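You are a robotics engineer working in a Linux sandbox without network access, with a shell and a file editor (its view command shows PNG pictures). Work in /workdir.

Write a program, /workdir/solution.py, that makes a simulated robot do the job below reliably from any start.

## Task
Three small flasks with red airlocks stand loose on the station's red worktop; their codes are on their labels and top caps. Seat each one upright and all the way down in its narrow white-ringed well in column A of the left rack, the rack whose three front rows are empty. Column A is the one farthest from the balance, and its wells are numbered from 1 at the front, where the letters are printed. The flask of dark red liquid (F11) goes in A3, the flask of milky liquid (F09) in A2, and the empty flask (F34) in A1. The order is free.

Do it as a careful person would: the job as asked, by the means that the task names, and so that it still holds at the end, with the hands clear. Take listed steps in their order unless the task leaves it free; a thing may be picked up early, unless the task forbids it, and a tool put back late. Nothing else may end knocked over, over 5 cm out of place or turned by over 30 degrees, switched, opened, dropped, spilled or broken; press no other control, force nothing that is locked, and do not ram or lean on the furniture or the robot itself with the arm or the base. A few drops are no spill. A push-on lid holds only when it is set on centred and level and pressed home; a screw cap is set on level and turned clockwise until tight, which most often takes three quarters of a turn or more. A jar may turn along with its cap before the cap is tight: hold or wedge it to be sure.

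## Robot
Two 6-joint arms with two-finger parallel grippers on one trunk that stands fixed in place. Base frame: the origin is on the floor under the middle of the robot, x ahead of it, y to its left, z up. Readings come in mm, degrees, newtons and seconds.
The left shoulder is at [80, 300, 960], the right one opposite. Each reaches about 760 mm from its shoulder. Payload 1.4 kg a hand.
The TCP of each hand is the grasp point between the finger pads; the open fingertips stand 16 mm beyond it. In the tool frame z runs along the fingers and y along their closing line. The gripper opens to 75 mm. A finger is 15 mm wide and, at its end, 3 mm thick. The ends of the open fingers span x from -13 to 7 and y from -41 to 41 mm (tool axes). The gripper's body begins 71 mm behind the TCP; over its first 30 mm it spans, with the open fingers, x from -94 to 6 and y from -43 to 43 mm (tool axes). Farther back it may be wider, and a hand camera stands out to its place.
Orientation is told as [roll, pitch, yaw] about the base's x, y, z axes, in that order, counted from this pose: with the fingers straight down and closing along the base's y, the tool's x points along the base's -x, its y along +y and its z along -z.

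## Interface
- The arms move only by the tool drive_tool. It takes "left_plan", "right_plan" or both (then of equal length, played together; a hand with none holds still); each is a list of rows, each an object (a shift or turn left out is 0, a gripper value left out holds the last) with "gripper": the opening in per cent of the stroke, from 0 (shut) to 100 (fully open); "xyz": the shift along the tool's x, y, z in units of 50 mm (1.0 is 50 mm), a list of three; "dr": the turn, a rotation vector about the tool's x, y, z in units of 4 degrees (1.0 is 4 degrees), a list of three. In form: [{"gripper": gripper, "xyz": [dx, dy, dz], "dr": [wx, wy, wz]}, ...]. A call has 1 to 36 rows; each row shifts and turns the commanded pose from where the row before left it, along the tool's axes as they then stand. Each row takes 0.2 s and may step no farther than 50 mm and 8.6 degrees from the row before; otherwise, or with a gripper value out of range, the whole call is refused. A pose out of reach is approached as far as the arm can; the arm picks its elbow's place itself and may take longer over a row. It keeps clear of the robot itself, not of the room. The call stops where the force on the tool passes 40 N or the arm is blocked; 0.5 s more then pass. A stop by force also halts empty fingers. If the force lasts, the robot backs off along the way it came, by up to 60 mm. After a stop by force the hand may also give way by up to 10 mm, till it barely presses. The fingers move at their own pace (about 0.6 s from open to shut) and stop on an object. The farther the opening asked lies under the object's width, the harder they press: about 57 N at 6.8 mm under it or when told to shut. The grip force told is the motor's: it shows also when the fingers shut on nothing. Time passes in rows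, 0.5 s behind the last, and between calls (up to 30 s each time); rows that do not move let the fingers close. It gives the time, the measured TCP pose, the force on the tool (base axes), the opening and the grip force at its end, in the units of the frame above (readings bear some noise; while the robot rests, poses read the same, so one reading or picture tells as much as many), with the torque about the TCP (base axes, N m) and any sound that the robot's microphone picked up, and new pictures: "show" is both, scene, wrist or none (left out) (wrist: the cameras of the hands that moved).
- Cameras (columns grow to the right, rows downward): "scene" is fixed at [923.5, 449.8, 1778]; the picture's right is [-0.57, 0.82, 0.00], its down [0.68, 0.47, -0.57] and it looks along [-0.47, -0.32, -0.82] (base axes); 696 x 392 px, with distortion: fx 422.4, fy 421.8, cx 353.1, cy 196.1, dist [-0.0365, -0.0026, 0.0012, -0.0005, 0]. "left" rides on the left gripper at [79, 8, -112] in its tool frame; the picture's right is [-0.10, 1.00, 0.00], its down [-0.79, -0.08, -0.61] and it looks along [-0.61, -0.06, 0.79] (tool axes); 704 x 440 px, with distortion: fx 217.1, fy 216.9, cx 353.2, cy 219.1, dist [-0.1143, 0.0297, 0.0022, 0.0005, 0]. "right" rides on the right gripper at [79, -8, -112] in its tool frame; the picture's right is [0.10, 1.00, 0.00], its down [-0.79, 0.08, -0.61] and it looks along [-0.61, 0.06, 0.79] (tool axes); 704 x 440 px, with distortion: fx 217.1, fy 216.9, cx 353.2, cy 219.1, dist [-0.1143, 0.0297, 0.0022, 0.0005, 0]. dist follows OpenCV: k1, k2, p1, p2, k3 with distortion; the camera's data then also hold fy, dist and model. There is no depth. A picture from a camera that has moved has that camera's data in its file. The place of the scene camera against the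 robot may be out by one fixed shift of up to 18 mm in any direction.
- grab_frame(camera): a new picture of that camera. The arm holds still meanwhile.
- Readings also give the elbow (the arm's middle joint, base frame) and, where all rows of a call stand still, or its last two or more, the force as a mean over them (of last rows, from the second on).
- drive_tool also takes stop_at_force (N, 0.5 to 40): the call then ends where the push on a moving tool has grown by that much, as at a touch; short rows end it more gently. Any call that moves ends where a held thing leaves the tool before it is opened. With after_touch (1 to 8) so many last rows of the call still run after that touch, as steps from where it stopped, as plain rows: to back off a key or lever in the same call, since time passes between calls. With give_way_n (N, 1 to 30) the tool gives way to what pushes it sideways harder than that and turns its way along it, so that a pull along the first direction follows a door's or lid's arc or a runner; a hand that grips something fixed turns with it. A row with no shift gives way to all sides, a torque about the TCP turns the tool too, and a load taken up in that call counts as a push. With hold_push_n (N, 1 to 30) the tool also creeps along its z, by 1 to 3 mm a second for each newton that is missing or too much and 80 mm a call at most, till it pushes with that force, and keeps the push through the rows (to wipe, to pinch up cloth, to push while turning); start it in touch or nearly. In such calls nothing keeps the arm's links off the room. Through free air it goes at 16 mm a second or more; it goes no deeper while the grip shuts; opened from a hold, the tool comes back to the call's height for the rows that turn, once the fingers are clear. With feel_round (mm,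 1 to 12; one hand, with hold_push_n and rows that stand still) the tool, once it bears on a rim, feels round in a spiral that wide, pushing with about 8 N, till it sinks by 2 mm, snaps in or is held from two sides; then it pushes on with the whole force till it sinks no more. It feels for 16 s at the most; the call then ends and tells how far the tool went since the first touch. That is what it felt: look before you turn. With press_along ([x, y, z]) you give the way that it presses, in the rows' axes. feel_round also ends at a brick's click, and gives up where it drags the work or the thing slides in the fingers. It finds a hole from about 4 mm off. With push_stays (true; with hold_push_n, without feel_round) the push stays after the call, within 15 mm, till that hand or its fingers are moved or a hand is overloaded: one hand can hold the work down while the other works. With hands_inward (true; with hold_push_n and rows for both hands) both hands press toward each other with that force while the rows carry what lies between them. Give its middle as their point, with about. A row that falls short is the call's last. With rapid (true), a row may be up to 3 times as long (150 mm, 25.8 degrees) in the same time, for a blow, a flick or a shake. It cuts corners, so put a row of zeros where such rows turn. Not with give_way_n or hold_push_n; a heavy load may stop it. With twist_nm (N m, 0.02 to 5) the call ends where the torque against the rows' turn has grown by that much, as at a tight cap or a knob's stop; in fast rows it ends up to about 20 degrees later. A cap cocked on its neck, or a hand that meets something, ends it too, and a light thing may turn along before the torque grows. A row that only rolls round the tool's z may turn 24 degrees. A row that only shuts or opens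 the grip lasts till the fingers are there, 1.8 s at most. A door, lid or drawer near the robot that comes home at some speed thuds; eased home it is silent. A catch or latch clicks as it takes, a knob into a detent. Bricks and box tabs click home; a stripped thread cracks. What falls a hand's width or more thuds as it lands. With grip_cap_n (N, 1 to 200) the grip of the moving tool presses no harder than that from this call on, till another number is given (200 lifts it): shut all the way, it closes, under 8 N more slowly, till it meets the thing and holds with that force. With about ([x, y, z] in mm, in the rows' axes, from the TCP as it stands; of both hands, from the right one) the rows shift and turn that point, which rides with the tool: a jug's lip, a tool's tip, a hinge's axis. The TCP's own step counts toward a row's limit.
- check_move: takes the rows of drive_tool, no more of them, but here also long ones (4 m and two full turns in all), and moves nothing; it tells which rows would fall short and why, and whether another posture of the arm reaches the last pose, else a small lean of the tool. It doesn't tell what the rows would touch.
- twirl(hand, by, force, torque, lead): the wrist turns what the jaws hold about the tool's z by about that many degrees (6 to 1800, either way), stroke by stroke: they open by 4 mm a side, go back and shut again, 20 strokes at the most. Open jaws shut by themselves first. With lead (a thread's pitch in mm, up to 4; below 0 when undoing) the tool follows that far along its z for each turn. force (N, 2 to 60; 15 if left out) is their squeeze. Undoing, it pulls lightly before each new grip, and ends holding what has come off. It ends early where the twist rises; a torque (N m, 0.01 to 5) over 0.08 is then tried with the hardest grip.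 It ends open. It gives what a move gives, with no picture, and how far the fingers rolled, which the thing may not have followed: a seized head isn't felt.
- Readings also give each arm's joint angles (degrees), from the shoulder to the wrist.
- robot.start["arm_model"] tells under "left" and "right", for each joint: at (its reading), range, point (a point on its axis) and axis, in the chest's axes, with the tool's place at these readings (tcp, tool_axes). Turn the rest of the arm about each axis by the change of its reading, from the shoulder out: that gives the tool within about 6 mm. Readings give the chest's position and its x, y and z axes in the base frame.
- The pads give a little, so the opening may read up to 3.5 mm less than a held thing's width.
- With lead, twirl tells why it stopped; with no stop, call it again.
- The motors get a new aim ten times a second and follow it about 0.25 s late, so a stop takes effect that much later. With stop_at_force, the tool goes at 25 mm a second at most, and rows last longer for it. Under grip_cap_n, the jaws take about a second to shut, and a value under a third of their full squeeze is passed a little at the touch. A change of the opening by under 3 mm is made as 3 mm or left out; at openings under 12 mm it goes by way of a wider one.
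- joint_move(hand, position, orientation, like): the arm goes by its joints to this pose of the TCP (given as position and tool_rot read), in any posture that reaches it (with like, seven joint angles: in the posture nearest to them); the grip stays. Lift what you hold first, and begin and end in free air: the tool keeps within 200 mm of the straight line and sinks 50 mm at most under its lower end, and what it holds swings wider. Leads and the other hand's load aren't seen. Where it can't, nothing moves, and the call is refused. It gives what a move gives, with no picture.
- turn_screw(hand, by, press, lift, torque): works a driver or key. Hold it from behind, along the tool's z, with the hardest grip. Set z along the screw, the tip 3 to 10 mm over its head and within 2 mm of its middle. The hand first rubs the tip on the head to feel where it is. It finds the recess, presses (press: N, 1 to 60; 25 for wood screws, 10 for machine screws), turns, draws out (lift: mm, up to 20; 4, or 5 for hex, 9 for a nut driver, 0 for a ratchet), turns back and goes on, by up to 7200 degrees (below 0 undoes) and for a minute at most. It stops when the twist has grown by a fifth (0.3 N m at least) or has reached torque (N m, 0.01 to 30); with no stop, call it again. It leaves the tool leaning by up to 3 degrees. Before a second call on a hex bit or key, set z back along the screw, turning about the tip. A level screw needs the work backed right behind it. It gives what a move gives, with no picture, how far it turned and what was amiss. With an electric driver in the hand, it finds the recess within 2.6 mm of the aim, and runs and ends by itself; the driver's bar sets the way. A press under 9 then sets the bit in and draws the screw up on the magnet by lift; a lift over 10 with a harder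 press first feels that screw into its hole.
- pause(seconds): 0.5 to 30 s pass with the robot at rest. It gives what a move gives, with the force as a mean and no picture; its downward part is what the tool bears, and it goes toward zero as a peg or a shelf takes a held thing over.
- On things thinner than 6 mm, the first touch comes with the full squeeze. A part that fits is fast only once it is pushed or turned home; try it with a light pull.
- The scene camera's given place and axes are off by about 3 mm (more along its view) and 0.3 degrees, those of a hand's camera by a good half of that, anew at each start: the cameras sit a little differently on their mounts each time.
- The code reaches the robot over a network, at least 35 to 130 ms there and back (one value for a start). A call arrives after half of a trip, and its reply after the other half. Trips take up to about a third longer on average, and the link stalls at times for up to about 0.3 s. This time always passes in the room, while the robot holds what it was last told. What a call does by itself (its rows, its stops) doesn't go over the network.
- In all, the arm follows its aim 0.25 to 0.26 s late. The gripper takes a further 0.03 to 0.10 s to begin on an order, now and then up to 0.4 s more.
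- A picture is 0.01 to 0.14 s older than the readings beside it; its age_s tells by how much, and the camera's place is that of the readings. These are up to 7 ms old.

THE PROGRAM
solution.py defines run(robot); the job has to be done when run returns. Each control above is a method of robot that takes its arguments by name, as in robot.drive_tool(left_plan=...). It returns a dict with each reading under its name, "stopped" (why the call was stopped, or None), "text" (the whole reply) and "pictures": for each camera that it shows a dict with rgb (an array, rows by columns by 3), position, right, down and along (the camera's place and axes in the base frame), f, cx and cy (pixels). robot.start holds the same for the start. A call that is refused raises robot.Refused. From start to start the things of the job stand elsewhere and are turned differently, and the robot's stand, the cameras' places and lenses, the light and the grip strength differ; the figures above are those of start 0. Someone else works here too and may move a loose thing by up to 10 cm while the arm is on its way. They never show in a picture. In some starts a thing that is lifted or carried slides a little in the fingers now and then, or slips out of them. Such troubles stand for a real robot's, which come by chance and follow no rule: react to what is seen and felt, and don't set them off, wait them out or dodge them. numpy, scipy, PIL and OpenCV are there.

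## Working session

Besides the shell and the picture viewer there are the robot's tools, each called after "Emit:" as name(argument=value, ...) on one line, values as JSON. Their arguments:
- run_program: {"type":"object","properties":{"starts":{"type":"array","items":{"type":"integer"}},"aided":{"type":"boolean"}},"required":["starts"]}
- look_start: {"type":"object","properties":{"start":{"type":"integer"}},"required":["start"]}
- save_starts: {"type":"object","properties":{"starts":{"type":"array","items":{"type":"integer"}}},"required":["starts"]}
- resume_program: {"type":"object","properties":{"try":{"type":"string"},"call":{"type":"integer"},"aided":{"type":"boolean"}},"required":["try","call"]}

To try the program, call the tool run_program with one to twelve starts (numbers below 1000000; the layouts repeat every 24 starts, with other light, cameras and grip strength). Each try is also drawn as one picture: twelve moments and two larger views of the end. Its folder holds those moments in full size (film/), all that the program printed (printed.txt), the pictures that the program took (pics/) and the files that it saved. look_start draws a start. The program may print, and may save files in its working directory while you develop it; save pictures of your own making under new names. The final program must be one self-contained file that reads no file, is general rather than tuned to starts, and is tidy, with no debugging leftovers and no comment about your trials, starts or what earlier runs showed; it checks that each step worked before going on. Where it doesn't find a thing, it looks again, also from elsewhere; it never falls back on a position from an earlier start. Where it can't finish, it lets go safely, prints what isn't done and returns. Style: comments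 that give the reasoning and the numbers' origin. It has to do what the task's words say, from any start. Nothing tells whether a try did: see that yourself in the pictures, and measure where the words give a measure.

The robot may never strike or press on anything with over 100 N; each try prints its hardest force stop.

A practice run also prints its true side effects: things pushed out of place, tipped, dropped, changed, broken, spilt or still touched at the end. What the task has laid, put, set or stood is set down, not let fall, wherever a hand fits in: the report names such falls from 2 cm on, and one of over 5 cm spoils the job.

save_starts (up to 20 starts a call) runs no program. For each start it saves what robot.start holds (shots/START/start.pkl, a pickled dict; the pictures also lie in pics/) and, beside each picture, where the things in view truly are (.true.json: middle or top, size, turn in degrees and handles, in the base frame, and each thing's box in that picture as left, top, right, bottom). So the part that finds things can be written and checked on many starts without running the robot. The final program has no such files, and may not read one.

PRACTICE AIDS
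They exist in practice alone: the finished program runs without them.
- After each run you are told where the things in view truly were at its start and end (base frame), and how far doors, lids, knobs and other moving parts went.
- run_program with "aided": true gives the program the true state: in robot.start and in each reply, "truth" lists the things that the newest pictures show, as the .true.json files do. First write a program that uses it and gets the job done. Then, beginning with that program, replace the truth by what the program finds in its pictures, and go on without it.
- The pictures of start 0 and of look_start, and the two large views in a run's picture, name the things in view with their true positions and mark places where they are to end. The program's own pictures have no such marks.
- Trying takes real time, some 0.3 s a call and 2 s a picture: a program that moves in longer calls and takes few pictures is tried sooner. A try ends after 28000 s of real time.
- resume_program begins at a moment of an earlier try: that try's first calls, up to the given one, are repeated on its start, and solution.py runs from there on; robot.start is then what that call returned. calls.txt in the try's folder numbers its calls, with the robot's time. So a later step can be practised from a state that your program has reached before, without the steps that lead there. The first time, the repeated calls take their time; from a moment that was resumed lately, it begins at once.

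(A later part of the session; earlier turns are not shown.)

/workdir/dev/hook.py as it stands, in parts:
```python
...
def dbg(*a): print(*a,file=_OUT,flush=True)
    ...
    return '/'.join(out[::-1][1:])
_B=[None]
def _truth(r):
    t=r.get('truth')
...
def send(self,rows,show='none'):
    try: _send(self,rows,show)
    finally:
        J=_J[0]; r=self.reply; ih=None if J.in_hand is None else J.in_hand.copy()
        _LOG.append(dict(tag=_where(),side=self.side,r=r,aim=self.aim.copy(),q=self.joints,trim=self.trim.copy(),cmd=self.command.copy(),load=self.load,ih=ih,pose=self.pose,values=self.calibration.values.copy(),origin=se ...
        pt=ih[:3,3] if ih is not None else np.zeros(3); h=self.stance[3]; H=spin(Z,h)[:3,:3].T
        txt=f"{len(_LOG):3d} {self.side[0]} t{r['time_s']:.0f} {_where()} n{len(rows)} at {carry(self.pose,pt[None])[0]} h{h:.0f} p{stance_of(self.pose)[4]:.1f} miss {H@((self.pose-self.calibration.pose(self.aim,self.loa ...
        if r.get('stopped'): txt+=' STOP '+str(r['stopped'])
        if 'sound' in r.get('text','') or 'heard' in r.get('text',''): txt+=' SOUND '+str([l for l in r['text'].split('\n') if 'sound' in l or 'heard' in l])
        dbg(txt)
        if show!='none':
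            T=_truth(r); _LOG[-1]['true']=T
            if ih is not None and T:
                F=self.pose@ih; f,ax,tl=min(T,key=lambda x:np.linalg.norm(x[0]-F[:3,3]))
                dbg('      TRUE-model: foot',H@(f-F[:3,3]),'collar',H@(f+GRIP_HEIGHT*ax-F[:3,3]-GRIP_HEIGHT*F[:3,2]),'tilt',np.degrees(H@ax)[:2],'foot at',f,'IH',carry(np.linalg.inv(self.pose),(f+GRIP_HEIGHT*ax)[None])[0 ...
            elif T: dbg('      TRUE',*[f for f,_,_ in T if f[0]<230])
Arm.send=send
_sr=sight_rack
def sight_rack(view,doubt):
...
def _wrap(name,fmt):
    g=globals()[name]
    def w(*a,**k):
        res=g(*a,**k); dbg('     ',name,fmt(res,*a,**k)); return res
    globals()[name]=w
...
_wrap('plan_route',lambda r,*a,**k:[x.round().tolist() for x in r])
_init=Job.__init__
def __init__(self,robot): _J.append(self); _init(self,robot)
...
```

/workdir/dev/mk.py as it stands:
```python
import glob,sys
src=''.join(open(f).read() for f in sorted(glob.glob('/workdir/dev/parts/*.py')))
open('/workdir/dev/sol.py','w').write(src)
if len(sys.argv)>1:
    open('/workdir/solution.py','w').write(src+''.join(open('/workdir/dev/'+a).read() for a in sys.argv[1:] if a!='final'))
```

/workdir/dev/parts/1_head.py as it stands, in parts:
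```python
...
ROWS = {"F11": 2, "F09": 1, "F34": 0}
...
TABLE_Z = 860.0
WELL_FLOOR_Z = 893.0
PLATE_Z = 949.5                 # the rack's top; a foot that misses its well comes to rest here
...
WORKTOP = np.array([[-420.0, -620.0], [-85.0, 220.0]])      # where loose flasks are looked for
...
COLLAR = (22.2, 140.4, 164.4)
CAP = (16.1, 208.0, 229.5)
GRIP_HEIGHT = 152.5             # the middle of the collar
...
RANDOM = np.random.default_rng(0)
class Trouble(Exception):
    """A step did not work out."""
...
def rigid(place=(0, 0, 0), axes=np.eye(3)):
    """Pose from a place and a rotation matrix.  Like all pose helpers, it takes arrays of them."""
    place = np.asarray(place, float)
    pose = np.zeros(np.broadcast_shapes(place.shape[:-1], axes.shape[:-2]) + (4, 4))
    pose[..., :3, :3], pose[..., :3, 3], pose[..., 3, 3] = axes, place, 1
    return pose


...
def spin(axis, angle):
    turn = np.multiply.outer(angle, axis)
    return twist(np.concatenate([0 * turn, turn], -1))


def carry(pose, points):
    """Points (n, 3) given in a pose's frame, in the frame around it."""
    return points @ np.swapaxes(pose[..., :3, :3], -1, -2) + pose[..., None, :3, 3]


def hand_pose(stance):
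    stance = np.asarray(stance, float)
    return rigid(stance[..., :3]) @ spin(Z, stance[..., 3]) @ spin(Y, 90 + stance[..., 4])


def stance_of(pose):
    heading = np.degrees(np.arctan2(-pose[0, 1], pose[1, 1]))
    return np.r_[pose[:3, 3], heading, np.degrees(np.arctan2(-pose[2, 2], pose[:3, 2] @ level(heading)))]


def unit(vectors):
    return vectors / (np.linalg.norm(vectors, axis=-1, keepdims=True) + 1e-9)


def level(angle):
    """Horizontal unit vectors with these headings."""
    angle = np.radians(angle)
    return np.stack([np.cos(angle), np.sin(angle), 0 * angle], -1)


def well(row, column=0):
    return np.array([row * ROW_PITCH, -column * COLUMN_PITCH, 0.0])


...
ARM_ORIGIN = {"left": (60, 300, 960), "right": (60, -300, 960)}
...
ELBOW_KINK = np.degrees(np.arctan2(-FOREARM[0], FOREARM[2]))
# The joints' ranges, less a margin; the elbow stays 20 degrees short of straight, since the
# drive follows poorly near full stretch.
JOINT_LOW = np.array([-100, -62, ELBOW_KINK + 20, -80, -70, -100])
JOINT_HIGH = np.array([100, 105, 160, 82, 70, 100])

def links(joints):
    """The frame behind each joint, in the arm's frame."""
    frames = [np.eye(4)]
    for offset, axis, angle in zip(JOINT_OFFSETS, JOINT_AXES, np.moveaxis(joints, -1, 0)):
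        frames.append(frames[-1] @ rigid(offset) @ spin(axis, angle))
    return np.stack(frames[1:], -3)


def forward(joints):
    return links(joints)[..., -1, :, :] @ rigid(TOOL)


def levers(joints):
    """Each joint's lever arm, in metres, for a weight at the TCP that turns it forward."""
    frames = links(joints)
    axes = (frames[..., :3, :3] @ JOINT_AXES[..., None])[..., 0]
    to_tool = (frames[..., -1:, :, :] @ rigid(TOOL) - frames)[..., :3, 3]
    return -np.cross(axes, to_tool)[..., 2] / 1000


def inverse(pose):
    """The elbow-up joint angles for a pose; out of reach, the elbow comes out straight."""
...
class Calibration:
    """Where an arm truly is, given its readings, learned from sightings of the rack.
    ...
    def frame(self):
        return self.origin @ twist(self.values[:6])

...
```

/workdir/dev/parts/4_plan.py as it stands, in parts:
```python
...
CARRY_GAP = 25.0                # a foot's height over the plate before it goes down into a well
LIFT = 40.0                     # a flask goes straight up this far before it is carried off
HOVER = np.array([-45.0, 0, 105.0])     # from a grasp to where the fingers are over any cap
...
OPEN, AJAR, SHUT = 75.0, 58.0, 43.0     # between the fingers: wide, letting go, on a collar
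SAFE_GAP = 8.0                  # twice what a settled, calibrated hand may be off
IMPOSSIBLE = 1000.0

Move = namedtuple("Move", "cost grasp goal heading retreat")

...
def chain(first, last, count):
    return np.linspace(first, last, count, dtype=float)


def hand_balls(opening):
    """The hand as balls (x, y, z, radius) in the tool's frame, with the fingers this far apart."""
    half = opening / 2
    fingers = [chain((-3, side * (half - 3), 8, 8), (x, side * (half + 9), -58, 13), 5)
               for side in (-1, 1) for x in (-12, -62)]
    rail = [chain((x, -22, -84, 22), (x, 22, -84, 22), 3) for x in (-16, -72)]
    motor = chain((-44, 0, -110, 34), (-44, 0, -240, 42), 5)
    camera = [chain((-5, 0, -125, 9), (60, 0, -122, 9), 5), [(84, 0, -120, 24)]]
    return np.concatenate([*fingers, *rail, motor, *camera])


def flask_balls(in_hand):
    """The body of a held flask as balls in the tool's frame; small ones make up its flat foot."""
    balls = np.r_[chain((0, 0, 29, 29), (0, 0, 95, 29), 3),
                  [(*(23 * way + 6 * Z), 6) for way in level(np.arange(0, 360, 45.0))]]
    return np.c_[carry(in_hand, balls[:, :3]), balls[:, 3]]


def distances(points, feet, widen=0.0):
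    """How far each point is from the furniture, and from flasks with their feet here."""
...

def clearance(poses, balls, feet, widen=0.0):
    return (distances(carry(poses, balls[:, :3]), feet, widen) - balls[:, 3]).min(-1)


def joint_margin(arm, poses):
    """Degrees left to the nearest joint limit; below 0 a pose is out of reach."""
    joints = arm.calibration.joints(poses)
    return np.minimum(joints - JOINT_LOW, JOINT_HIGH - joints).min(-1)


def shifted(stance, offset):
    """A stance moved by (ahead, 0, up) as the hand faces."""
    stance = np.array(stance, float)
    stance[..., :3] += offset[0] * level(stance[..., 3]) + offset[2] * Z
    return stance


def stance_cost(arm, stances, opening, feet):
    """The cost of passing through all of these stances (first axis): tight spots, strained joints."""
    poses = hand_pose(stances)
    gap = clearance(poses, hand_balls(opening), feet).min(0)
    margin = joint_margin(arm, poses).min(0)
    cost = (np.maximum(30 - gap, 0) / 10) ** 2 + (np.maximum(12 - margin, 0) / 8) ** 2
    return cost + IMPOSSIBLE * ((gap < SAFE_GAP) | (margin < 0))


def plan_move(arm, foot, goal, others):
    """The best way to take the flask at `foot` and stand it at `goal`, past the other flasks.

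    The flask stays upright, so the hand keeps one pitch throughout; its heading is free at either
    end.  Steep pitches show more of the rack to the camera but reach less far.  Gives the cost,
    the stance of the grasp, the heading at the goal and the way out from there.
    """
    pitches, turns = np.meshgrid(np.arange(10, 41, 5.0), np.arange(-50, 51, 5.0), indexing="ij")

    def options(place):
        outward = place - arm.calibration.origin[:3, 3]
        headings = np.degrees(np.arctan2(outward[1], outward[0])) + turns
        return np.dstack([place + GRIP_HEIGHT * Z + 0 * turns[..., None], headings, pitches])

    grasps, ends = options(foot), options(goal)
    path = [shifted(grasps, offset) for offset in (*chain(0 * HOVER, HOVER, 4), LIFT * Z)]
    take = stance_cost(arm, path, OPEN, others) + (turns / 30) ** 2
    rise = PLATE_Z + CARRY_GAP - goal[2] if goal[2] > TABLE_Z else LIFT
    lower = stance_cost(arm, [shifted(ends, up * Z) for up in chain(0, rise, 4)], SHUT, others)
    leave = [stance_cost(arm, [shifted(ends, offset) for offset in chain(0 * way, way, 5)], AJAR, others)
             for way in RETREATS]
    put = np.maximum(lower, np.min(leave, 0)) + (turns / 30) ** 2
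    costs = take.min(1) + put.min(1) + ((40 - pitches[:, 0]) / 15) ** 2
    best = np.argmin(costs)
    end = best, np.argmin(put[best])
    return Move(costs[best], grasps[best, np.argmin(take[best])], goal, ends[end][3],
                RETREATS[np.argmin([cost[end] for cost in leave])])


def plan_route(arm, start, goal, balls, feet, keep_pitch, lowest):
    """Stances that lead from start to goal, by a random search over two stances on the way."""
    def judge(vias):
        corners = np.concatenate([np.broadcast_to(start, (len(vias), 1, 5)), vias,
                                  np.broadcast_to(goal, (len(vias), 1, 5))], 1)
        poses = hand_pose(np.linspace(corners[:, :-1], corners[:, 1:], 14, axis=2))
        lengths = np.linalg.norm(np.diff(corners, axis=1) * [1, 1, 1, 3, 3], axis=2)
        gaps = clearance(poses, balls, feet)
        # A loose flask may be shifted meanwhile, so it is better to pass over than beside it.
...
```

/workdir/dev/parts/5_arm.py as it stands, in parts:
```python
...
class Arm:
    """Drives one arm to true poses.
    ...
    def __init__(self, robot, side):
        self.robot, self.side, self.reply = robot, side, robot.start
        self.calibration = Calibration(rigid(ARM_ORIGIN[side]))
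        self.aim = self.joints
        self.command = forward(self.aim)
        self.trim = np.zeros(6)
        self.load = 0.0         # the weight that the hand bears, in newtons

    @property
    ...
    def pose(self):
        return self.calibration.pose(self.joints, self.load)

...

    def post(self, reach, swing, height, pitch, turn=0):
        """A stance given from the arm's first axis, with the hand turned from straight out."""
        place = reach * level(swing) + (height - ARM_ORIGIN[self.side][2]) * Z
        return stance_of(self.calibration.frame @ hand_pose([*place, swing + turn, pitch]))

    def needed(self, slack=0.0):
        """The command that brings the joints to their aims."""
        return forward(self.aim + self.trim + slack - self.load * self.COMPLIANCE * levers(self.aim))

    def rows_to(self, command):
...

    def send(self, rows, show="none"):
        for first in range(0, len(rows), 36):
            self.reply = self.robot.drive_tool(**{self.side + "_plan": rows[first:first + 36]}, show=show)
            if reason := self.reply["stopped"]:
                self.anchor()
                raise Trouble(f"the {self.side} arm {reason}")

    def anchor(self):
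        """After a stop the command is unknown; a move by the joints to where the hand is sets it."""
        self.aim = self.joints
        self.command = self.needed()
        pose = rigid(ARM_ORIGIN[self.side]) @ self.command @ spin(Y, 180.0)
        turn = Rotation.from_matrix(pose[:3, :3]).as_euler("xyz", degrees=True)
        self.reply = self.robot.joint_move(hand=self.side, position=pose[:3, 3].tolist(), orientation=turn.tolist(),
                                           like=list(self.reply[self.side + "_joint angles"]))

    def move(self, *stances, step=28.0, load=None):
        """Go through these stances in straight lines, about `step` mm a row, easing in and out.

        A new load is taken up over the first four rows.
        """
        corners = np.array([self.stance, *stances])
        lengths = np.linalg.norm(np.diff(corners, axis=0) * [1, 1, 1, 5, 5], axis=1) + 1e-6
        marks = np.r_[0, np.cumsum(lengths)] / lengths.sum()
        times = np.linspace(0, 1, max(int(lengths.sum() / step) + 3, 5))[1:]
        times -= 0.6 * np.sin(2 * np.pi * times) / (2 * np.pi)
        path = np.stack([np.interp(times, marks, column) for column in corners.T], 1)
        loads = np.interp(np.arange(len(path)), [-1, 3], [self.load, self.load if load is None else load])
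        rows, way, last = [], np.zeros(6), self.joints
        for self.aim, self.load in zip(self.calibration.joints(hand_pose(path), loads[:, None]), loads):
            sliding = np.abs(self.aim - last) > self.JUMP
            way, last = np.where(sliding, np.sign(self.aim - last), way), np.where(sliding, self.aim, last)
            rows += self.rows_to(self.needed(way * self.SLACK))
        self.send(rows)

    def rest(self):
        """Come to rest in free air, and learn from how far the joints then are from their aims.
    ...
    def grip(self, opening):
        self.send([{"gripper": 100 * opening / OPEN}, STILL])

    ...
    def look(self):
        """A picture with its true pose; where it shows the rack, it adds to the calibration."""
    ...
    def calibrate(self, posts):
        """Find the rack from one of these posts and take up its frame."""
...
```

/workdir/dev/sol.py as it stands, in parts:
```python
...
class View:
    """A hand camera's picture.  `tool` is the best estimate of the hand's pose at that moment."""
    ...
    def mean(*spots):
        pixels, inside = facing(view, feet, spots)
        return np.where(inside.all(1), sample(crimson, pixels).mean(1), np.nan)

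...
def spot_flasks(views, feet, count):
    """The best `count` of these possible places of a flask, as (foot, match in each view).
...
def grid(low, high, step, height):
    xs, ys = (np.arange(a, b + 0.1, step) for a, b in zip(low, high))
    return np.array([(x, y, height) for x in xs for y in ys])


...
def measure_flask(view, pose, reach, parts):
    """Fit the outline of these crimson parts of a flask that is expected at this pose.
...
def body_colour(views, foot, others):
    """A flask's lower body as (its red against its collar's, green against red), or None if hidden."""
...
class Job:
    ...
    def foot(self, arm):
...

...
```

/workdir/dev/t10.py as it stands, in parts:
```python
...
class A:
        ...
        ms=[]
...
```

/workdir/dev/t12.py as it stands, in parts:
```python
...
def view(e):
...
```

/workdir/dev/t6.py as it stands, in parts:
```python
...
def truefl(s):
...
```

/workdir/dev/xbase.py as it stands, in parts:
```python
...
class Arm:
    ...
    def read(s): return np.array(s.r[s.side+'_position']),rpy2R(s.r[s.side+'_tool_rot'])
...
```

View /tmp/a.png

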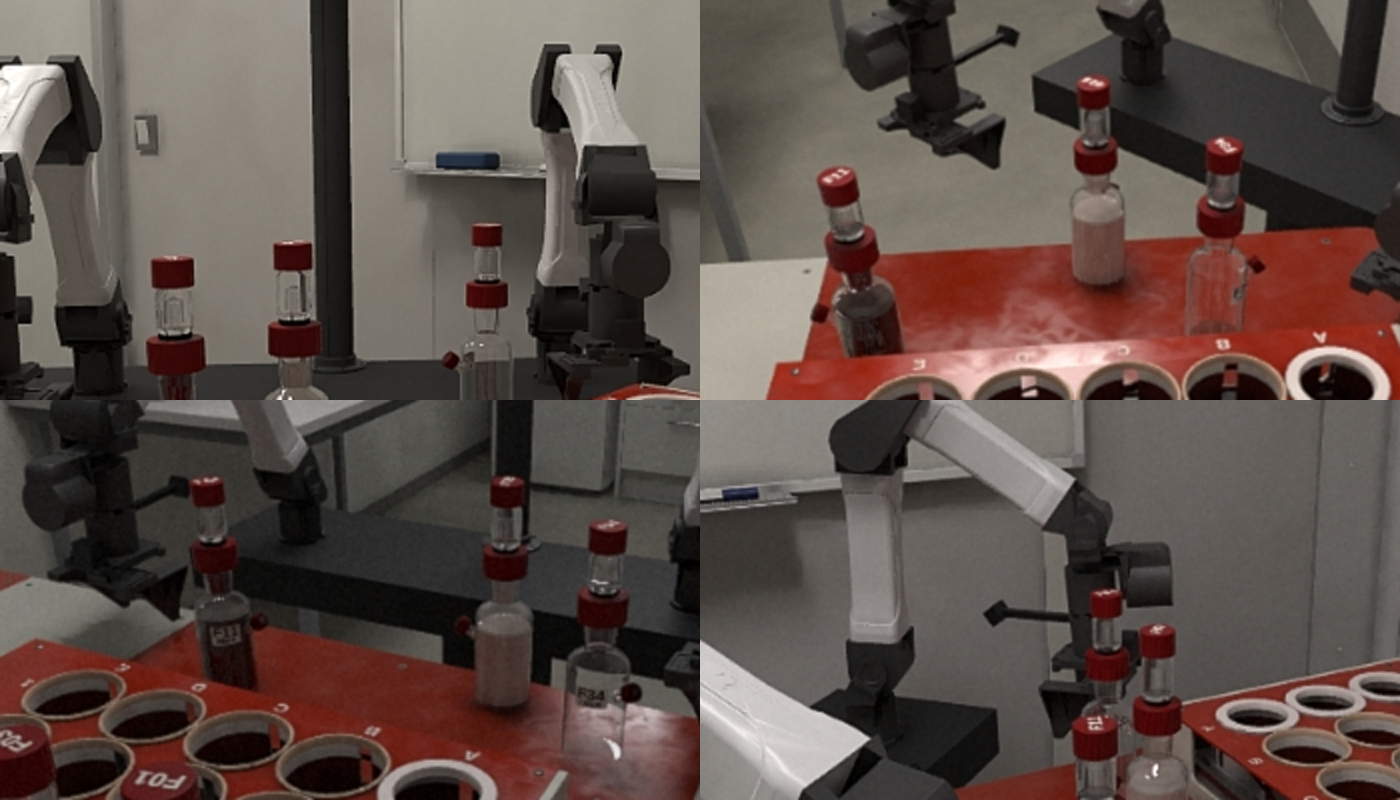

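```bash
cd /workdir; cp -r dev/parts dev/parts_v1; python - <<'E'
import re
p='dev/parts/4_plan.py'; s=open(p).read()
a=s.index('def clearance('); b=s.index('def shifted(')
s=s[:a]+'''def clearance(poses, balls, feet, widen=0.0):
    return (distances(carry(poses, balls[:, :3]), feet, widen) - balls[:, 3]).min(-1)


def leeway(arm, stances, balls, feet):
    """In these stances: the least gap around the hand and the arm, and the degrees left to the
    nearest joint limit, which are below 0 out of reach."""
    poses = hand_pose(stances)
    joints = arm.calibration.joints(poses)
    elbows = arm.calibration.frame @ links(joints)[..., 2, :, :]
    return (np.minimum(clearance(poses, balls, feet), clearance(elbows, FOREARM_BALLS, feet)),
            np.minimum(joints - JOINT_LOW, JOINT_HIGH - joints).min(-1))


'''+s[b:]
s=s.replace('''    poses = hand_pose(stances)
    gap = clearance(poses, hand_balls(opening), feet).min(0)
    margin = joint_margin(arm, poses).min(0)
''','''    gap, margin = np.min(leeway(arm, stances, hand_balls(opening), feet), 1)
''')
s=s.replace('''def hand_balls(opening):''','''# The elbow and the forearm as balls (x, y, z, radius) in the elbow's frame.
FOREARM_BALLS = np.r_[[(0, 0, 0, 38)], chain((-60, 0, 20, 30), (-60, 0, 245, 36), 6)]


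def hand_balls(opening):''').replace('''"""The hand as balls (x, y, z, radius) in the tool's''','''"""The hand as balls in the tool's''')
a=s.index('def plan_route(')
s=s[:a]+'''def plan_route(arm, goal, balls, feet, keep_pitch, lowest):
    """Stances that lead to the goal, by a random search over two stances on the way."""
    start = arm.stance
    loose = [foot for foot in feet if foot[2] < TABLE_Z + 10]
    # The ends are given; the way between may be as tight as they are.
    end_gap, end_margin = np.min(leeway(arm, np.array([start, goal]), balls, feet), 1)
    least_gap, least_margin = min(SAFE_GAP + 4, end_gap - 2), min(0, end_margin - 1)

    def judge(vias):
        corners = np.concatenate([np.broadcast_to(start, (len(vias), 1, 5)), vias,
                                  np.broadcast_to(goal, (len(vias), 1, 5))], 1)
        stances = np.linspace(corners[:, :-1], corners[:, 1:], 16, axis=2)
        lengths = np.linalg.norm(np.diff(corners, axis=1) * [1, 1, 1, 3, 3], axis=2)
        gaps, margins = leeway(arm, stances, balls, feet)
        # A loose flask may be shifted meanwhile, so it is better to pass over than beside it.
        wary = clearance(hand_pose(stances), balls, loose, widen=80)
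        strain = (1 + (np.maximum(45 - gaps, 0) / 8) ** 2 + np.clip(15 - wary, 0, 40) / 20
                  + (np.maximum(8 - margins, 0) / 4) ** 2)
        faults = (np.maximum(least_gap - gaps, 0) + np.maximum(least_margin - margins, 0)).sum((1, 2))
        return (strain.mean(2) * lengths).sum(1) + 1000 * faults, faults

    spread = np.array([90, 90, 70, 20, 0 if keep_pitch else 10])
    for attempt in range(5):
        best = chain(start, goal, 4)[1:3]
        for scale in (1 + attempt / 2, 1, 0.5, 0.5, 0.25):
            vias = best + RANDOM.normal(size=(80, 2, 5)) * spread * scale * RANDOM.uniform(size=(80, 1, 1))
            vias[:4] = best, *(np.array([start, goal]) + [0, 0, up, 0, 0] for up in (40, 90, 140))
            vias[..., 2] = np.maximum(vias[..., 2], lowest)
            costs, faults = judge(vias)
            best = vias[np.argmin(costs)]
        if faults[np.argmin(costs)] == 0:
            return [*best, goal]
    raise Trouble("no free way for the hand")


def shows(tools, mount, feet, heights, others):
    """For each hand pose and foot: how well the camera would show a flask there between these
    heights (0 to 1), and from which bearing."""
    eyes = (tools @ mount)[:, None, :3, 3]
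    sights = [feet + height * Z - eyes for height in heights]
    quality = np.clip(2 - np.linalg.norm(sights[0], axis=2) / 350, 0, 1)
    for sight in sights:
        # Slopes against the tool's z: the fingertips are at -0.56, the picture ends at 0.17.
        down, aside, ahead = np.moveaxis(sight @ tools[:, :3, :3], -1, 0)
        quality *= (down > -0.52 * ahead) & (down < 0.1 * ahead) & (np.abs(aside) < 0.7 * ahead)
    line = eyes + np.multiply.outer(np.linspace(0, 0.9, 14), np.mean(sights, 0))
    quality *= distances(line, others).min(0) > 4
    return quality, np.degrees(np.arctan2(sights[0][..., 1], sights[0][..., 0]))


def plan_look(arm, wishes, views):
    """A stance over the flasks' tops from which to see what is wished for, in a new direction.

    Each wish is (weight, feet, heights, the feet of flasks that may be in the way).
    """
    posts = RANDOM.uniform((150, -60, 1180, 25, -55), (520, 10, 1250, 60, 55), (700, 5))
    stances = arm.post(*posts.T)
    stances = stances[leeway(arm, stances, hand_balls(OPEN), [])[1] > 6]
    tools = np.array([*(view.tool for view in views), *hand_pose(stances)])
    gains = -np.linalg.norm((stances - arm.stance) * [1, 1, 1, 3, 3], axis=1) / 3000
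    for weight, *wish in wishes:
        quality, bearing = shows(tools, arm.mount, *wish)
        alike = np.exp(-((bearing[len(views):] - bearing[:len(views), None]) / 30) ** 2)
        news = np.prod(1 - 0.9 * alike * (quality[:len(views), None] > 0), 0)
        gains += weight * (quality[len(views):] * news).mean(1)
    return stances[np.argmax(gains)]
'''
open(p,'w').write(s)

p='dev/parts/1_head.py'; s=open(p).read()
a=s.index('def stance_of('); b=s.index('def unit(')
s=s[:a]+'''def stance_of(pose):
    heading = np.degrees(np.arctan2(-pose[..., 0, 1], pose[..., 1, 1]))
    pitch = np.degrees(np.arctan2(-pose[..., 2, 2], (pose[..., :3, 2] * level(heading)).sum(-1)))
    return np.concatenate([pose[..., :3, 3], heading[..., None], pitch[..., None]], -1)


'''+s[b:]
open(p,'w').write(s)

p='dev/parts/5_arm.py'; s=open(p).read()
s=s.replace('''        self.trim = np.zeros(6)
''','''        self.trim = np.zeros(6)
        self.mount = View(self.reply["pictures"][side], self.read_pose).mount
''')
a=s.index('    def post('); b=s.index('    def needed(')
s=s[:a]+'''    def post(self, reach, swing, height, pitch, turn=0):
        """A stance given in readings from the arm's first axis, the hand turned from straight out."""
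        stance = np.stack(np.broadcast_arrays(reach, 0, height - ARM_ORIGIN[self.side][2], turn, pitch), -1)
        return stance_of(self.calibration.pose(inverse(spin(Z, swing) @ hand_pose(stance))))

'''+s[b:]
s=s.replace('''                raise Trouble(f"the {self.side} arm {reason}")
''','''                raise Trouble(f"the {self.side} arm {reason}")
            if "out of reach" in self.reply["text"]:
                self.anchor()
                raise Trouble(f"the {self.side} arm falls short")
''')
open(p,'w').write(s)
E
cat > dev/t14.py <<'E'
# route planner on all layouts, all orders that are feasible
from t10 import *
class B(A):
    post=Arm.post
for l in map(int,sys.argv[1:]):
    arm=B('left',l); arm.side='left'; T=truefl(l); W={k:well(r)+WELL_FLOOR_Z*Z for k,r in ROWS.items()}; out=[]
    for order in (('F11','F09','F34'),('F09','F11','F34'),('F09','F34','F11')):
        for i,k in enumerate(order):
            others=[W[j] for j in order[:i]]+[T[j] for j in order[i+1:]]
            m=plan_move(arm,T[k],W[k],others)
            if m.cost>=IMPOSSIBLE: out.append(f'{k}:imp'); continue
            ih=spin(Y,-90-m.grasp[4])@rigid(-GRIP_HEIGHT*Z); arm.stance=shifted(m.grasp,LIFT*Z)
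            g=stance_of(rigid(np.r_[W[k][:2],PLATE_Z+CARRY_GAP])@spin(Z,m.heading)@np.linalg.inv(ih)); balls=np.r_[hand_balls(SHUT),flask_balls(ih)]
            t=time.time()
            try:
                r=plan_route(arm,g,balls,others,True,0); c=np.array([arm.stance,*r]); gp,mg=leeway(arm,np.linspace(c[:-1],c[1:],60),balls,others)
                out.append(f'{k}:c{m.cost:.0f} g{gp.min():.0f} m{mg.min():.0f} z{c[:,2].max():.0f} t{time.time()-t:.0f}')
            except Trouble: out.append(f'{k}:FAIL')
        out.append('|')
    print(l,*out)
E
python dev/mk.py; cd dev; head -12 t6.py; python t14.py 4 22 9 10 8; python t10.py | cut -c1-150
```

```text
from t4 import *
def truefl(s):
    o,a=truth_rack(s); B=np.linalg.inv(rigid(np.r_[o,0])@spin(Z,a))
    return {k:carry(B,np.r_[p,860.][None])[0] for k,(p,y) in layout(s).items()}
if __name__=='__main__':
  S={}
  for s in [1,2,4,5,6,7,9,12,13,14,19,23]:
    S[s]=survey(s,False)
  pickle.dump(S,open('S.pkl','wb'))
  for s,(cal,V) in S.items():
    print(s,[V[i].res[2] if V[i].res else 0 for i in V])
    T=truefl(s)
4 F11:c14 g19 m6 z1191 t1 F09:c0 g8 m10 z1152 t1 F34:c0 g8 m26 z1159 t1 | F09:c0 g23 m12 z1178 t1 F11:FAIL F34:c0 g8 m25 z1160 t1 | F09:c0 g23 m9 z1191 t1 F34:c0 g8 m25 z1163 t1 F11:FAIL |
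22 F11:c7 g17 m8 z1200 t1 F09:c0 g8 m7 z1172 t1 F34:c0 g8 m28 z1149 t1 | F09:c0 g17 m13 z1171 t1 F11:c6 g8 m4 z1163 t2 F34:c0 g8 m26 z1156 t1 | F09:c0 g17 m6 z1178 t1 F34:c0 g8 m25 z1158 t1 F11:FAIL |
9 F11:c8 g8 m9 z1244 t1 F09:c0 g8 m5 z1168 t1 F34:c0 g8 m22 z1160 t1 | F09:c0 g25 m5 z1182 t1 F11:c9 g6 m7 z1178 t1 F34:c0 g8 m26 z1158 t1 | F09:c0 g25 m6 z1168 t1 F34:c0 g8 m28 z1154 t1 F11:FAIL |
10 F11:c4 g25 m4 z1232 t1 F09:c1 g8 m5 z1190 t1 F34:c0 g8 m18 z1165 t1 | F09:c1 g25 m7 z1192 t1 F11:imp F34:c0 g8 m18 z1159 t1 | F09:c1 g25 m10 z1175 t1 F34:c0 g8 m18 z1158 t1 F11:imp |
8 F11:c3 g25 m9 z1243 t1 F09:c4 g8 m7 z1174 t1 F34:c0 g8 m27 z1157 t1 | F09:c4 g25 m4 z1193 t1 F11:FAIL F34:c0 g8 m25 z1163 t1 | F09:c4 g25 m8 z1170 t1 F34:c0 g8 m26 z1157 t1 F11:FAIL |
0 F11 c1.9 th25 pick-15 put12 b-45 | F09 c0.1 th35 pick-35 put7 b-45 | F34 c0.0 th40 pick-17 put0 b-45 next 5.0 t0.6
1 F11 c1.3 th25 pick-24 put12 b-45 | F34 c0.0 th40 pick-25 put0 b-45 | F09 c3.1 th30 pick-28 put-28 b-45 next 4.5 t0.6
2 F11 c2.8 th25 pick-65 put12 b-45 | F09 c0.3 th35 pick-28 put7 b-45 | F34 c0.0 th40 pick-32 put0 b-45 next 6.0 t0.6
3 F11 c4.2 th25 pick-51 put12 b-45 | F09 c0.2 th35 pick-19 put7 b-45 | F34 c0.0 th40 pick-20 put0 b-45 next 6.2 t0.6
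4 F09 c0.1 th35 pick-35 put7 b-45 | F34 c0.0 th40 pick-29 put0 b-45 | F11 c6.0 th20 pick-39 put-18 b-45 next 6.1 t0.6
5 F11 c1.2 th25 pick-42 put12 b-45 | F09 c0.1 th35 pick-19 put7 b-45 | F34 c0.0 th40 pick-33 put0 b-45 next 4.3 t0.6
6 F11 c1.2 th25 pick-40 put12 b-45 | F09 c0.1 th35 pick-17 put7 b-45 | F34 c0.0 th40 pick-9 put0 b-45 next 4.3 t0.6
7 F11 c1.2 th25 pick-41 put12 b-45 | F09 c0.1 th35 pick-20 put7 b-45 | F34 c0.0 th40 pick-33 put0 b-45 next 4.3 t0.6
8 F11 c3.4 th15 pick-40 put12 b-45 | F34 c0.0 th40 pick-25 put0 b-45 | F09 c3.1 th30 pick-29 put-28 b-45 next 6.6 t0.6
9 F11 c8.1 th10 pick-26 put12 b-45 | F09 c0.1 th35 pick-41 put7 b-45 | F34 c0.0 th40 pick-16 put0 b-45 next 9.4 t0.6
10 F11 c4.1 th15 pick-4 put15 b-45 | F09 c0.6 th30 pick-14 put10 b-45 | F34 c0.0 th40 pick-13 put4 b-45 next 8.5 t0.6
11 F11 c1.3 th25 pick-35 put12 b-45 | F09 c0.1 th35 pick-38 put7 b-45 | F34 c0.0 th40 pick-14 put0 b-45 next 4.4 t0.6
12 F11 c1.6 th25 pick-5 put12 b-45 | F09 c0.1 th35 pick-39 put7 b-45 | F34 c0.0 th40 pick-18 put0 b-45 next 4.4 t0.6
13 F11 c1017.2 th25 pick-26 put12 b-45 | F09 c0.1 th35 pick-39 put7 b-45 | F34 c0.0 th40 pick-22 put0 b-45 next 1020.3 t0.6
14 F11 c3.4 th15 pick-36 put15 b-45 | F09 c0.7 th30 pick-9 put10 b-45 | F34 c0.0 th40 pick-15 put4 b-45 next 7.8 t0.6
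15 F11 c1.2 th25 pick-35 put12 b-45 | F09 c0.1 th35 pick-24 put7 b-45 | F34 c0.0 th40 pick-17 put0 b-45 next 4.3 t0.6
16 F11 c1.2 th25 pick-35 put12 b-45 | F09 c0.1 th35 pick-22 put7 b-45 | F34 c0.0 th40 pick-34 put0 b-45 next 4.3 t0.5
17 F11 c1.7 th25 pick-47 put12 b-45 | F09 c0.1 th35 pick-28 put7 b-45 | F34 c0.0 th40 pick-21 put0 b-45 next 4.8 t0.6
18 F11 c1.2 th25 pick-38 put12 b-45 | F09 c0.1 th35 pick-27 put7 b-45 | F34 c0.0 th40 pick-9 put0 b-45 next 4.3 t0.6
19 F11 c1.2 th25 pick-38 put12 b-45 | F09 c0.9 th35 pick-3 put7 b-45 | F34 c0.0 th40 pick-17 put0 b-45 next 4.3 t0.5
20 F11 c1.8 th20 pick-32 put12 b-45 | F09 c0.8 th35 pick-45 put7 b-45 | F34 c0.0 th40 pick-29 put0 b-45 next 4.9 t0.6
21 F34 c0.0 th40 pick-35 put0 b-45 | F11 c1018.3 th25 pick0 put7 b-45 | F09 c3.1 th30 pick-28 put-28 b-45 next 1021.7 t0.6
22 F09 c0.1 th35 pick-35 put7 b-45 | F34 c0.0 th40 pick-15 put0 b-45 | F11 c6.0 th20 pick-39 put-18 b-45 next 6.1 t0.6
23 F11 c1017.0 th35 pick-43 put16 b-45 | F09 c1016.0 th40 pick-22 put-5 b-45 | F34 c1.8 th20 pick-2 put-6 b-45 next 2042.2 t0.6
```

```bash
cd /workdir; python - <<'E'
p='dev/parts/4_plan.py'; s=open(p).read()
s=s.replace("def plan_route(arm, goal, balls, feet, keep_pitch, lowest):","def plan_route(arm, goal, balls, feet, keep_pitch):")
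s=s.replace("np.maximum(vias[..., 2], lowest)","np.maximum(vias[..., 2], min(start[2], goal[2]))")
s=s.replace('Move = namedtuple("Move", "cost grasp goal heading retreat")','Move = namedtuple("Move", "cost arm grasp goal heading retreat")')
s=s.replace("return Move(costs[best], grasps","return Move(costs[best], arm, grasps")
open(p,'w').write(s)

p='dev/parts/1_head.py'; s=open(p).read()
a=s.index("# The joints' ranges, less"); b=s.index('def links(')
s=s[:a]+'''# The joints' ranges, and the part of them that plans keep to: the drive follows poorly when the
# elbow is within 20 degrees of straight.
JOINT_RANGE = np.array([[-140, -86, ELBOW_KINK + 4, -86, -86, -116], [140, 116, 173, 86, 86, 116]])
JOINT_LOW = np.array([-100, -62, ELBOW_KINK + 20, -80, -70, -100])
JOINT_HIGH = np.array([100, 105, 160, 82, 70, 100])


'''+s[b:]
open(p,'w').write(s)

p='dev/parts/5_arm.py'; s=open(p).read()
s=s.replace('''        return forward(self.aim + self.trim + slack - self.load * self.COMPLIANCE * levers(self.aim))
''','''        sag = self.load * self.COMPLIANCE * levers(self.aim)
        return forward(np.clip(self.aim + self.trim + slack - sag, *JOINT_RANGE))
''')
a=s.index('    def send('); b=s.index('    def move(')
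s=s[:a]+'''    def send(self, rows, show="none"):
        for first in range(0, len(rows), 36):
            self.reply = self.robot.drive_tool(**{self.side + "_plan": rows[first:first + 36]}, show=show)
            reason = self.reply["stopped"] or "out of reach" in self.reply["text"] and "out of reach"
            if reason:
                self.anchor()
                raise Trouble(f"the {self.side} arm stopped: {reason}")

    def anchor(self):
        """After a stop the command is unknown; a move by the joints to where the hand is sets it."""
        self.aim = self.joints
        self.command = self.needed()
        pose = rigid(ARM_ORIGIN[self.side]) @ self.command @ spin(Y, 180.0)
        turn = Rotation.from_matrix(pose[:3, :3]).as_euler("xyz", degrees=True)
        try:
            self.reply = self.robot.joint_move(hand=self.side, position=pose[:3, 3].tolist(),
                                               orientation=turn.tolist(),
                                               like=list(self.reply[self.side + "_joint angles"]))
        except self.robot.Refused:
            self.command = forward(self.joints)     # a stop leaves the command about here

'''+s[b:]
open(p,'w').write(s)
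E
cat > dev/parts/6_job.py <<'E'

# -------------------------------------------------------------------------------------- the job

# Posts, as Arm.post takes them, high enough to pass over any flask.
PARK = (260, 0, 1200, 48)
RACK_POSTS = {"left": [PARK, (400, 0, 1200, 40), (300, 20, 1200, 45, -15), (400, -20, 1200, 40, 20)],
              "right": [(490, 38, 1210, 30), (520, 25, 1190, 26), (440, 45, 1220, 33, -10)]}
CLEAR_Z = 1180.0                # from this height on, the whole hand is over the caps

# What body_colour gives for each flask, and how much that varies with the light.
COLOURS = {"F11": (-0.55, 0.35), "F09": (0.52, 0.75), "F34": (0.5, 0.49)}
COLOUR_SPREAD = np.array([0.2, 0.06])
CAPS = {"F11": (16.1, 206.5, 228.0), "F09": (16.1, 211.5, 233.0), "F34": (16.1, 205.5, 227.0)}
WEIGHTS = {"F11": 3.3, "F09": 3.3, "F34": 1.7}      # newtons, from the arm's sag
ENTRY = 22.0                    # a foot is aimed this far into a well; on the plate it then bears 4 N
DETOUR = 6.0                    # the cost of handling a flask once more
SPARE_SPOTS = grid((-250, -340), (-140, 20), 55, TABLE_Z)   # well inside the worktop's edges


def seat(code):
    return well(ROWS[code]) + WELL_FLOOR_Z * Z


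class Job:
    def __init__(self, robot):
        self.left, self.right = Arm(robot, "left"), Arm(robot, "right")
        self.arm = self.left    # the arm at work; the other one is parked
        self.loose = {}         # the feet of the flasks on the worktop, by code
        self.seated = {}        # and of those in their wells
        self.held = None        # the code of the flask in the hand
        self.in_hand = None     # and its pose in the tool's frame

    def feet(self, but=None):
        return [foot for code, foot in {**self.loose, **self.seated}.items() if code != but]

    # Getting about

    def start(self):
        """Raise both hands, which start beside the worktop, over the flasks; find the rack."""
        for arm in (self.right, self.left):
            arm.move(shifted(arm.stance, 110 * Z))
            outward = arm.stance[:2] - ARM_ORIGIN[arm.side][:2]
            arm.move(arm.post(PARK[0], np.degrees(np.arctan2(outward[1], outward[0])), *PARK[2:]))
        self.left.calibrate(RACK_POSTS["left"])
        # The calibration has to be best where the arm reaches out over column A.
        toward = carry(np.linalg.inv(self.left.calibration.frame), well(2)[None])[0]
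        for reach, height, pitch in ((430, 1170, 40), (530, 1145, 30)):
            self.travel(self.left.post(reach, np.degrees(np.arctan2(toward[1], toward[0])), height, pitch))
            self.left.look()
        across = np.subtract(ARM_ORIGIN["right"], ARM_ORIGIN["left"])
        self.right.calibration = Calibration(self.left.calibration.frame @ rigid(across))

    def travel(self, goal):
        balls = np.r_[hand_balls(SHUT), flask_balls(self.in_hand)] if self.held else hand_balls(OPEN)
        self.arm.move(*plan_route(self.arm, goal, balls, self.feet(self.held), bool(self.held)))
        self.arm.rest()

    def use(self, arm):
        if arm is not self.arm:
            self.travel(self.arm.post(*PARK))
            self.arm = arm
            if not arm.calibration.sightings:
                arm.calibrate(RACK_POSTS[arm.side])

    # Finding and choosing

    def survey(self):
        """Find and name the flasks that are still loose, looking from new places until it is sure."""
        def misfit(code, foot, colour):
            moved = code in self.loose and np.linalg.norm(foot - self.loose[code]) > 25
            return 3 * moved + (0 if colour is None else np.linalg.norm((colour - COLOURS[code]) / COLOUR_SPREAD))

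        def others(foot):
            return [other for other in feet if other is not foot] + list(self.seated.values())

        self.use(self.left)
        codes = [code for code in ROWS if code not in self.seated]
        tops, body = (COLLAR[1], CAP[2]), (-10, COLLAR[2])
        views, feet, named = [], list(self.loose.values()), len(codes) == len(self.loose)
        for _ in range(10):
            wishes = [(0.3 + 2 * (len(codes) - len(feet)), grid(*WORKTOP, 65, TABLE_Z), tops, [])]
            wishes += [(1, foot[None], heights, others(foot))
                       for foot in feet for heights in ([tops] if named else [tops, body])]
            self.travel(plan_look(self.left, wishes, views))
            views.append(self.left.look())
            found = [(foot, matches) for foot, matches in spot_flasks(views, grid(*WORKTOP, 4, TABLE_Z), len(codes))
                     if (matches ** 2).sum() > 0.18]        # clutter gives 0.12 at most
            feet = [foot for foot, _ in found]
            if len(feet) < len(codes):
                continue
            colours = [body_colour(views, foot, others(foot)) for foot in feet]
            ranking = sorted((sum(map(misfit, names, feet, colours)), names)
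                             for names in itertools.permutations(codes))
            named = len(codes) == 1 or ranking[1][0] - ranking[0][0] > 2.5
            # One view alone leaves a flask's distance open by a centimetre.
            if named and (len(views) > 4 or all((matches > 0.3).sum() > 1 for _, matches in found)):
                self.loose = dict(zip(ranking[0][1], feet))
                return
        raise Trouble("not all loose flasks are seen")

    def spare_spots(self, code):
        return [spot for spot in SPARE_SPOTS
                if all(np.linalg.norm(spot - foot) > 130 for foot in self.feet(code))]

    def plan(self, code):
        """The next flask to move so that this one gets into its well, and the move.

        If it is too far for the left arm or hemmed in, it or its neighbour is first stood elsewhere.
        """
        def seating(loose):
            others = [foot for other, foot in {**loose, **self.seated}.items() if other != code]
            return plan_move(self.left, loose[code], seat(code), others)

        move = seating(self.loose)
        best = move.cost, code, move
        for arm, moved in [(self.right, code)] + [(self.left, other) for other in self.loose]:
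            for spot in self.spare_spots(moved):
                if best[0] < DETOUR + 2:
                    break
                cost = DETOUR + seating({**self.loose, moved: spot}).cost
                if cost < best[0]:
                    move = plan_move(arm, self.loose[moved], spot, self.feet(moved))
                    best = min(best, (cost + move.cost, moved, move), key=lambda option: option[0])
        return best[1:] if best[0] < IMPOSSIBLE else (code, None)

    # Taking and holding

    def take(self, code, grasp):
        """Come down on a flask's collar, looking three times on the way, and lift the flask."""
        def stance(share):
            return shifted(np.r_[self.loose[code] + GRIP_HEIGHT * Z, grasp[3:]], share * HOVER)

        def measure(view, foot, reach, parts):
            pose, hue = measure_flask(view, rigid(foot) @ spin(Z, grasp[3]), reach, parts)
            if hue < 0.15:
                raise Trouble(f"{code} is not where it was")
            self.loose[code] = pose[:3, 3]

        arm, foot = self.arm, self.loose[code]
        self.travel(stance(1))
        view = arm.look()
        (foot, match), = spot_flasks([view], grid(foot[:2] - 24, foot[:2] + 24, 2, foot[2]), 1)
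        if match[0] < 0.25:
            raise Trouble(f"{code} is not where it was")
        measure(view, foot, (16, 4, 2), (CAPS[code], COLLAR))
        arm.move(stance(0.5), step=15)
        arm.rest()
        measure(arm.look(), self.loose[code], (8, 6, 3), (CAPS[code], COLLAR))
        for patience in (1, 1, 1.3, 1.6):
            arm.move(stance(0), step=12)
            arm.rest()
            measure(arm.look(), self.loose[code], (5, 6, 4), (COLLAR,))
            miss = (arm.pose[:3, 3] - stance(0)[:3]) @ spin(Z, grasp[3])[:3, :3]
            if np.abs(miss).max() < 3.5 * patience:
                break
            arm.move(stance(0.3), step=12)
        else:
            raise Trouble(f"the hand does not settle at {code}")
        arm.grip(0)
        # The fingers bring the flask to their middle and set it square to their closing line.
        collar = carry(np.linalg.inv(arm.pose), self.loose[code][None] + GRIP_HEIGHT * Z)[0]
        self.in_hand = rigid(collar * [1, 0, 1]) @ spin(Y, -90 - stance_of(arm.pose)[4]) @ rigid(-GRIP_HEIGHT * Z)
        self.held = code
        self.check_hold()
        arm.move(shifted(arm.stance, LIFT * Z), step=8, load=WEIGHTS[code])
        self.check_hold()

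    def check_hold(self):
        """See that the flask is still held by its collar, and follow it if it has slid."""
        view = self.arm.look()
        if abs(self.arm.width - SHUT) > 3:
            raise Trouble(f"the fingers are not on the collar of {self.held}")
        pose, hue = measure_flask(view, view.tool @ self.in_hand, (0, 2, 12), (COLLAR,))
        if hue > 0.15:
            self.in_hand = np.linalg.inv(view.tool) @ pose

    def holding(self, foot, heading):
        """The stance that holds the flask upright with its foot here."""
        return stance_of(rigid(foot) @ spin(Z, heading) @ np.linalg.inv(self.in_hand))

    @property
    def foot(self):
        return (self.arm.pose @ self.in_hand)[:3, 3]

    # Putting

    def enter(self, mouth, heading):
        """Lower the foot into the mouth of a well; tells whether it went in."""
        self.arm.move(self.holding(mouth + 8 * Z, heading), self.holding(mouth - ENTRY * Z, heading), step=7)
        for radius in (3, 5):       # a foot that has caught on the ring's chamfer is stirred in
            if not PLATE_Z - ENTRY / 2 < self.foot[2] < PLATE_Z - 1:
                break
            circle = radius * level(heading + np.arange(180, 541, 45.0)) - ENTRY * Z
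            self.arm.move(*[self.holding(mouth + offset, heading) for offset in circle], step=3)
        return self.foot[2] < PLATE_Z - ENTRY / 2

    def lower(self, foot, heading):
        """Lower the flask to stand here and hand its weight over; tells whether it is all down."""
        self.arm.move(self.holding(foot - 4 * Z, heading), step=7)
        self.arm.move(self.arm.stance, load=0.0)
        self.check_hold()
        return self.foot[2] < foot[2] + 6

    def insert(self, move):
        """Carry the flask to its well and lower it to the floor.

        A foot that is pressed on the rim slides away from the arm, so it is aimed a little short.
        """
        ahead, aside = level(move.heading), level(move.heading + 90)
        mouth = np.r_[move.goal[:2], PLATE_Z]
        self.travel(self.holding(mouth - 3 * ahead + CARRY_GAP * Z, move.heading))
        for back, left in ((3, 0), (8, 0), (5, 6), (5, -6), (-3, 0), (14, 0), (3, 0)):
            self.check_hold()
            spot = mouth - back * ahead + left * aside
            if self.enter(spot, move.heading):
                break
            self.arm.move(self.holding(spot + CARRY_GAP * Z, move.heading), step=10)
            self.arm.rest()
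        else:
            raise Trouble(f"{self.held} does not go into its well")
        # Its side port may come down on a neighbour's; a turn takes it past.
        if not any(self.lower(move.goal - 2 * ahead, move.heading + turn) for turn in (0, 15, -15)):
            raise Trouble(f"{self.held} sticks in its well")

    def set_down(self, move):
        self.travel(self.holding(move.goal + LIFT * Z, move.heading))
        self.check_hold()
        self.lower(move.goal, move.heading)

    def release(self, move):
        """Let go and draw back; gives where the flask's foot is then seen."""
        code, self.held, self.in_hand = self.held, None, None
        self.arm.grip(AJAR)
        self.arm.move(shifted(self.arm.stance, move.retreat), step=12)
        self.arm.grip(OPEN)
        self.arm.rest()
        pose, hue = measure_flask(self.arm.look(), rigid(move.goal) @ spin(Z, move.heading),
                                  (6, 6, 12), (CAPS[code], COLLAR))
        if hue < 0.15:
            raise Trouble(f"{code} does not stand where it was put")
        return pose[:3, 3]

    # The whole

    def step(self, code):
        """One move toward seating this flask; tells whether more are called for."""
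        self.survey()
        moved, move = self.plan(code)
        if move is None:
            print(f"{code} or its well is out of reach")
            return False
        self.use(move.arm)
        self.take(moved, move.grasp)
        if move.goal[2] == TABLE_Z:
            self.set_down(move)
            self.loose[moved] = self.release(move)
            return True
        self.insert(move)
        foot = self.release(move)
        self.seated[code] = move.goal
        del self.loose[code]
        return False

    def recover(self):
        if self.held:
            self.arm.look()
            raise SystemError("held")
        self.arm.move(shifted(self.arm.stance, HOVER * max(CLEAR_Z - self.arm.stance[2], 0) / HOVER[2]), step=12)

    def run(self):
        self.start()
        # From the back to the front, so that no seated flask is in the way of the next one.
        for code in sorted(ROWS, key=ROWS.get, reverse=True):
            for _ in range(6):
                try:
                    if not self.step(code):
                        break
                except Trouble as trouble:
                    print(trouble)
                    self.recover()
        self.travel(self.arm.post(*PARK))


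def run(robot):
    try:
        Job(robot).run()
    except Trouble as trouble:
        print(trouble)
E
python - <<'E'
p='/workdir/dev/hook.py'; s=open(p).read()
s=s.replace("""            T=_truth(r); _LOG[-1]['true']=T
""","""            T=_truth(r); _LOG[-1]['true']=T
            if ih is None:
                for f,_,tl in T:
                    if f[0]<-60 and all(np.linalg.norm(f-g)>8 for g in _SEEN):
                        if len(_SEEN)>=3: print('NEW place call',len(_LOG),f.round(),'tilt',tl,'hand',self.pose[:3,3].round())
                        _SEEN.append(f)
""")
s=s.replace("""                dbg('      TRUE-model""","""                c=carry(np.linalg.inv(self.pose@rigid(axes=ih[:3,:3])),(f+GRIP_HEIGHT*ax)[None])[0]
                if _IH and _IH[0]==J.held and abs(c[2]-_IH[1][2])>3.5: print('SLIDE call',len(_LOG),_IH[1].round(),c.round(),'tilt',tl)
                _IH[:]=J.held,c
                dbg('      TRUE-model""")
s=s.replace("_B=[None]\n","_B=[None]; _SEEN=[]; _IH=[]\n")
s=s.replace("_init=Job.__init__","""_wrap('plan_look',lambda r,*a:r.round().tolist())
_plan=Job.plan
def plan(self,code):
    r=_plan(self,code); m=r[1]; dbg('      PLAN',r[0],m and (round(m.cost,1),m.arm.side,m.grasp.round().tolist(),m.goal.tolist(),round(m.heading))); return r
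Job.plan=plan
_init=Job.__init__""")
open(p,'w').write(s)
E
cat > dev/t15.py <<'E'
# Job.plan on all layouts
from t10 import *
class B(A):
    post=Arm.post
for l in range(24):
    J=Job.__new__(Job); J.left=B('left',l); J.right=B('right',l); J.left.side='left'; J.right.side='right'; J.loose=truefl(l); J.seated={}; out=[]; t=time.time()
    for code in ('F11','F09','F34'):
        for _ in range(4):
            k,m=J.plan(code)
            if m is None: out.append(f'{code} imp'); break
            out.append(f'{m.arm.side[0]} {k} c{m.cost:.1f} th{m.grasp[4]:.0f}'+(f' ->{m.goal[:2]}' if m.goal[2]==TABLE_Z else ''))
            if m.goal[2]==TABLE_Z: J.loose[k]=m.goal
            else: J.seated[k]=m.goal; del J.loose[k]; break
    print(l,' | '.join(out),'t%.0f'%(time.time()-t))
E
python dev/mk.py; cd dev; python t15.py
```

```text
0 l F11 c1.9 th25 | l F09 c0.1 th35 | l F34 c0.0 th40 t0
1 l F11 c1.3 th25 | l F09 c5.4 th30 | l F34 c0.0 th40 t0
2 l F11 c2.8 th25 | l F09 c0.3 th35 | l F34 c0.0 th40 t0
3 l F11 c4.2 th25 | l F09 c0.2 th35 | l F34 c0.0 th40 t0
4 r F11 c0.5 th30 ->[-140. -120.] | l F11 c1.3 th25 | l F09 c0.1 th35 | l F34 c0.0 th40 t1
5 l F11 c1.2 th25 | l F09 c0.1 th35 | l F34 c0.0 th40 t0
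6 l F11 c1.2 th25 | l F09 c0.1 th35 | l F34 c0.0 th40 t0
7 l F11 c1.2 th25 | l F09 c0.1 th35 | l F34 c0.0 th40 t0
8 l F11 c3.4 th15 | l F09 c4.2 th35 | l F34 c0.0 th40 t0
9 l F11 c8.1 th10 | l F09 c0.1 th35 | l F34 c0.0 th40 t2
10 l F11 c4.1 th15 | l F09 c0.6 th30 | l F34 c0.0 th40 t0
11 l F11 c1.3 th25 | l F09 c0.1 th35 | l F34 c0.0 th40 t0
12 l F11 c1.6 th25 | l F09 c0.1 th35 | l F34 c0.0 th40 t0
13 r F11 c2.8 th15 ->[-140. -340.] | l F11 c4.3 th15 | l F09 c0.1 th35 | l F34 c0.0 th40 t2
14 l F11 c3.4 th15 | l F09 c0.7 th30 | l F34 c0.0 th40 t0
15 l F11 c1.2 th25 | l F09 c0.1 th35 | l F34 c0.0 th40 t0
16 l F11 c1.2 th25 | l F09 c0.1 th35 | l F34 c0.0 th40 t0
17 l F11 c1.7 th25 | l F09 c0.1 th35 | l F34 c0.0 th40 t0
18 l F11 c1.2 th25 | l F09 c0.1 th35 | l F34 c0.0 th40 t0
19 l F11 c1.2 th25 | l F09 c0.9 th35 | l F34 c0.0 th40 t0
20 l F11 c1.8 th20 | l F09 c0.8 th35 | l F34 c0.0 th40 t0
21 r F11 c2.0 th20 ->[-250. -285.] | l F11 c1.3 th25 | l F09 c0.5 th35 | l F34 c0.0 th40 t3
22 l F11 c7.1 th25 | l F09 c0.1 th35 | l F34 c0.0 th40 t0
23 F11 imp | F09 imp | l F34 c1.8 th20 t4
```

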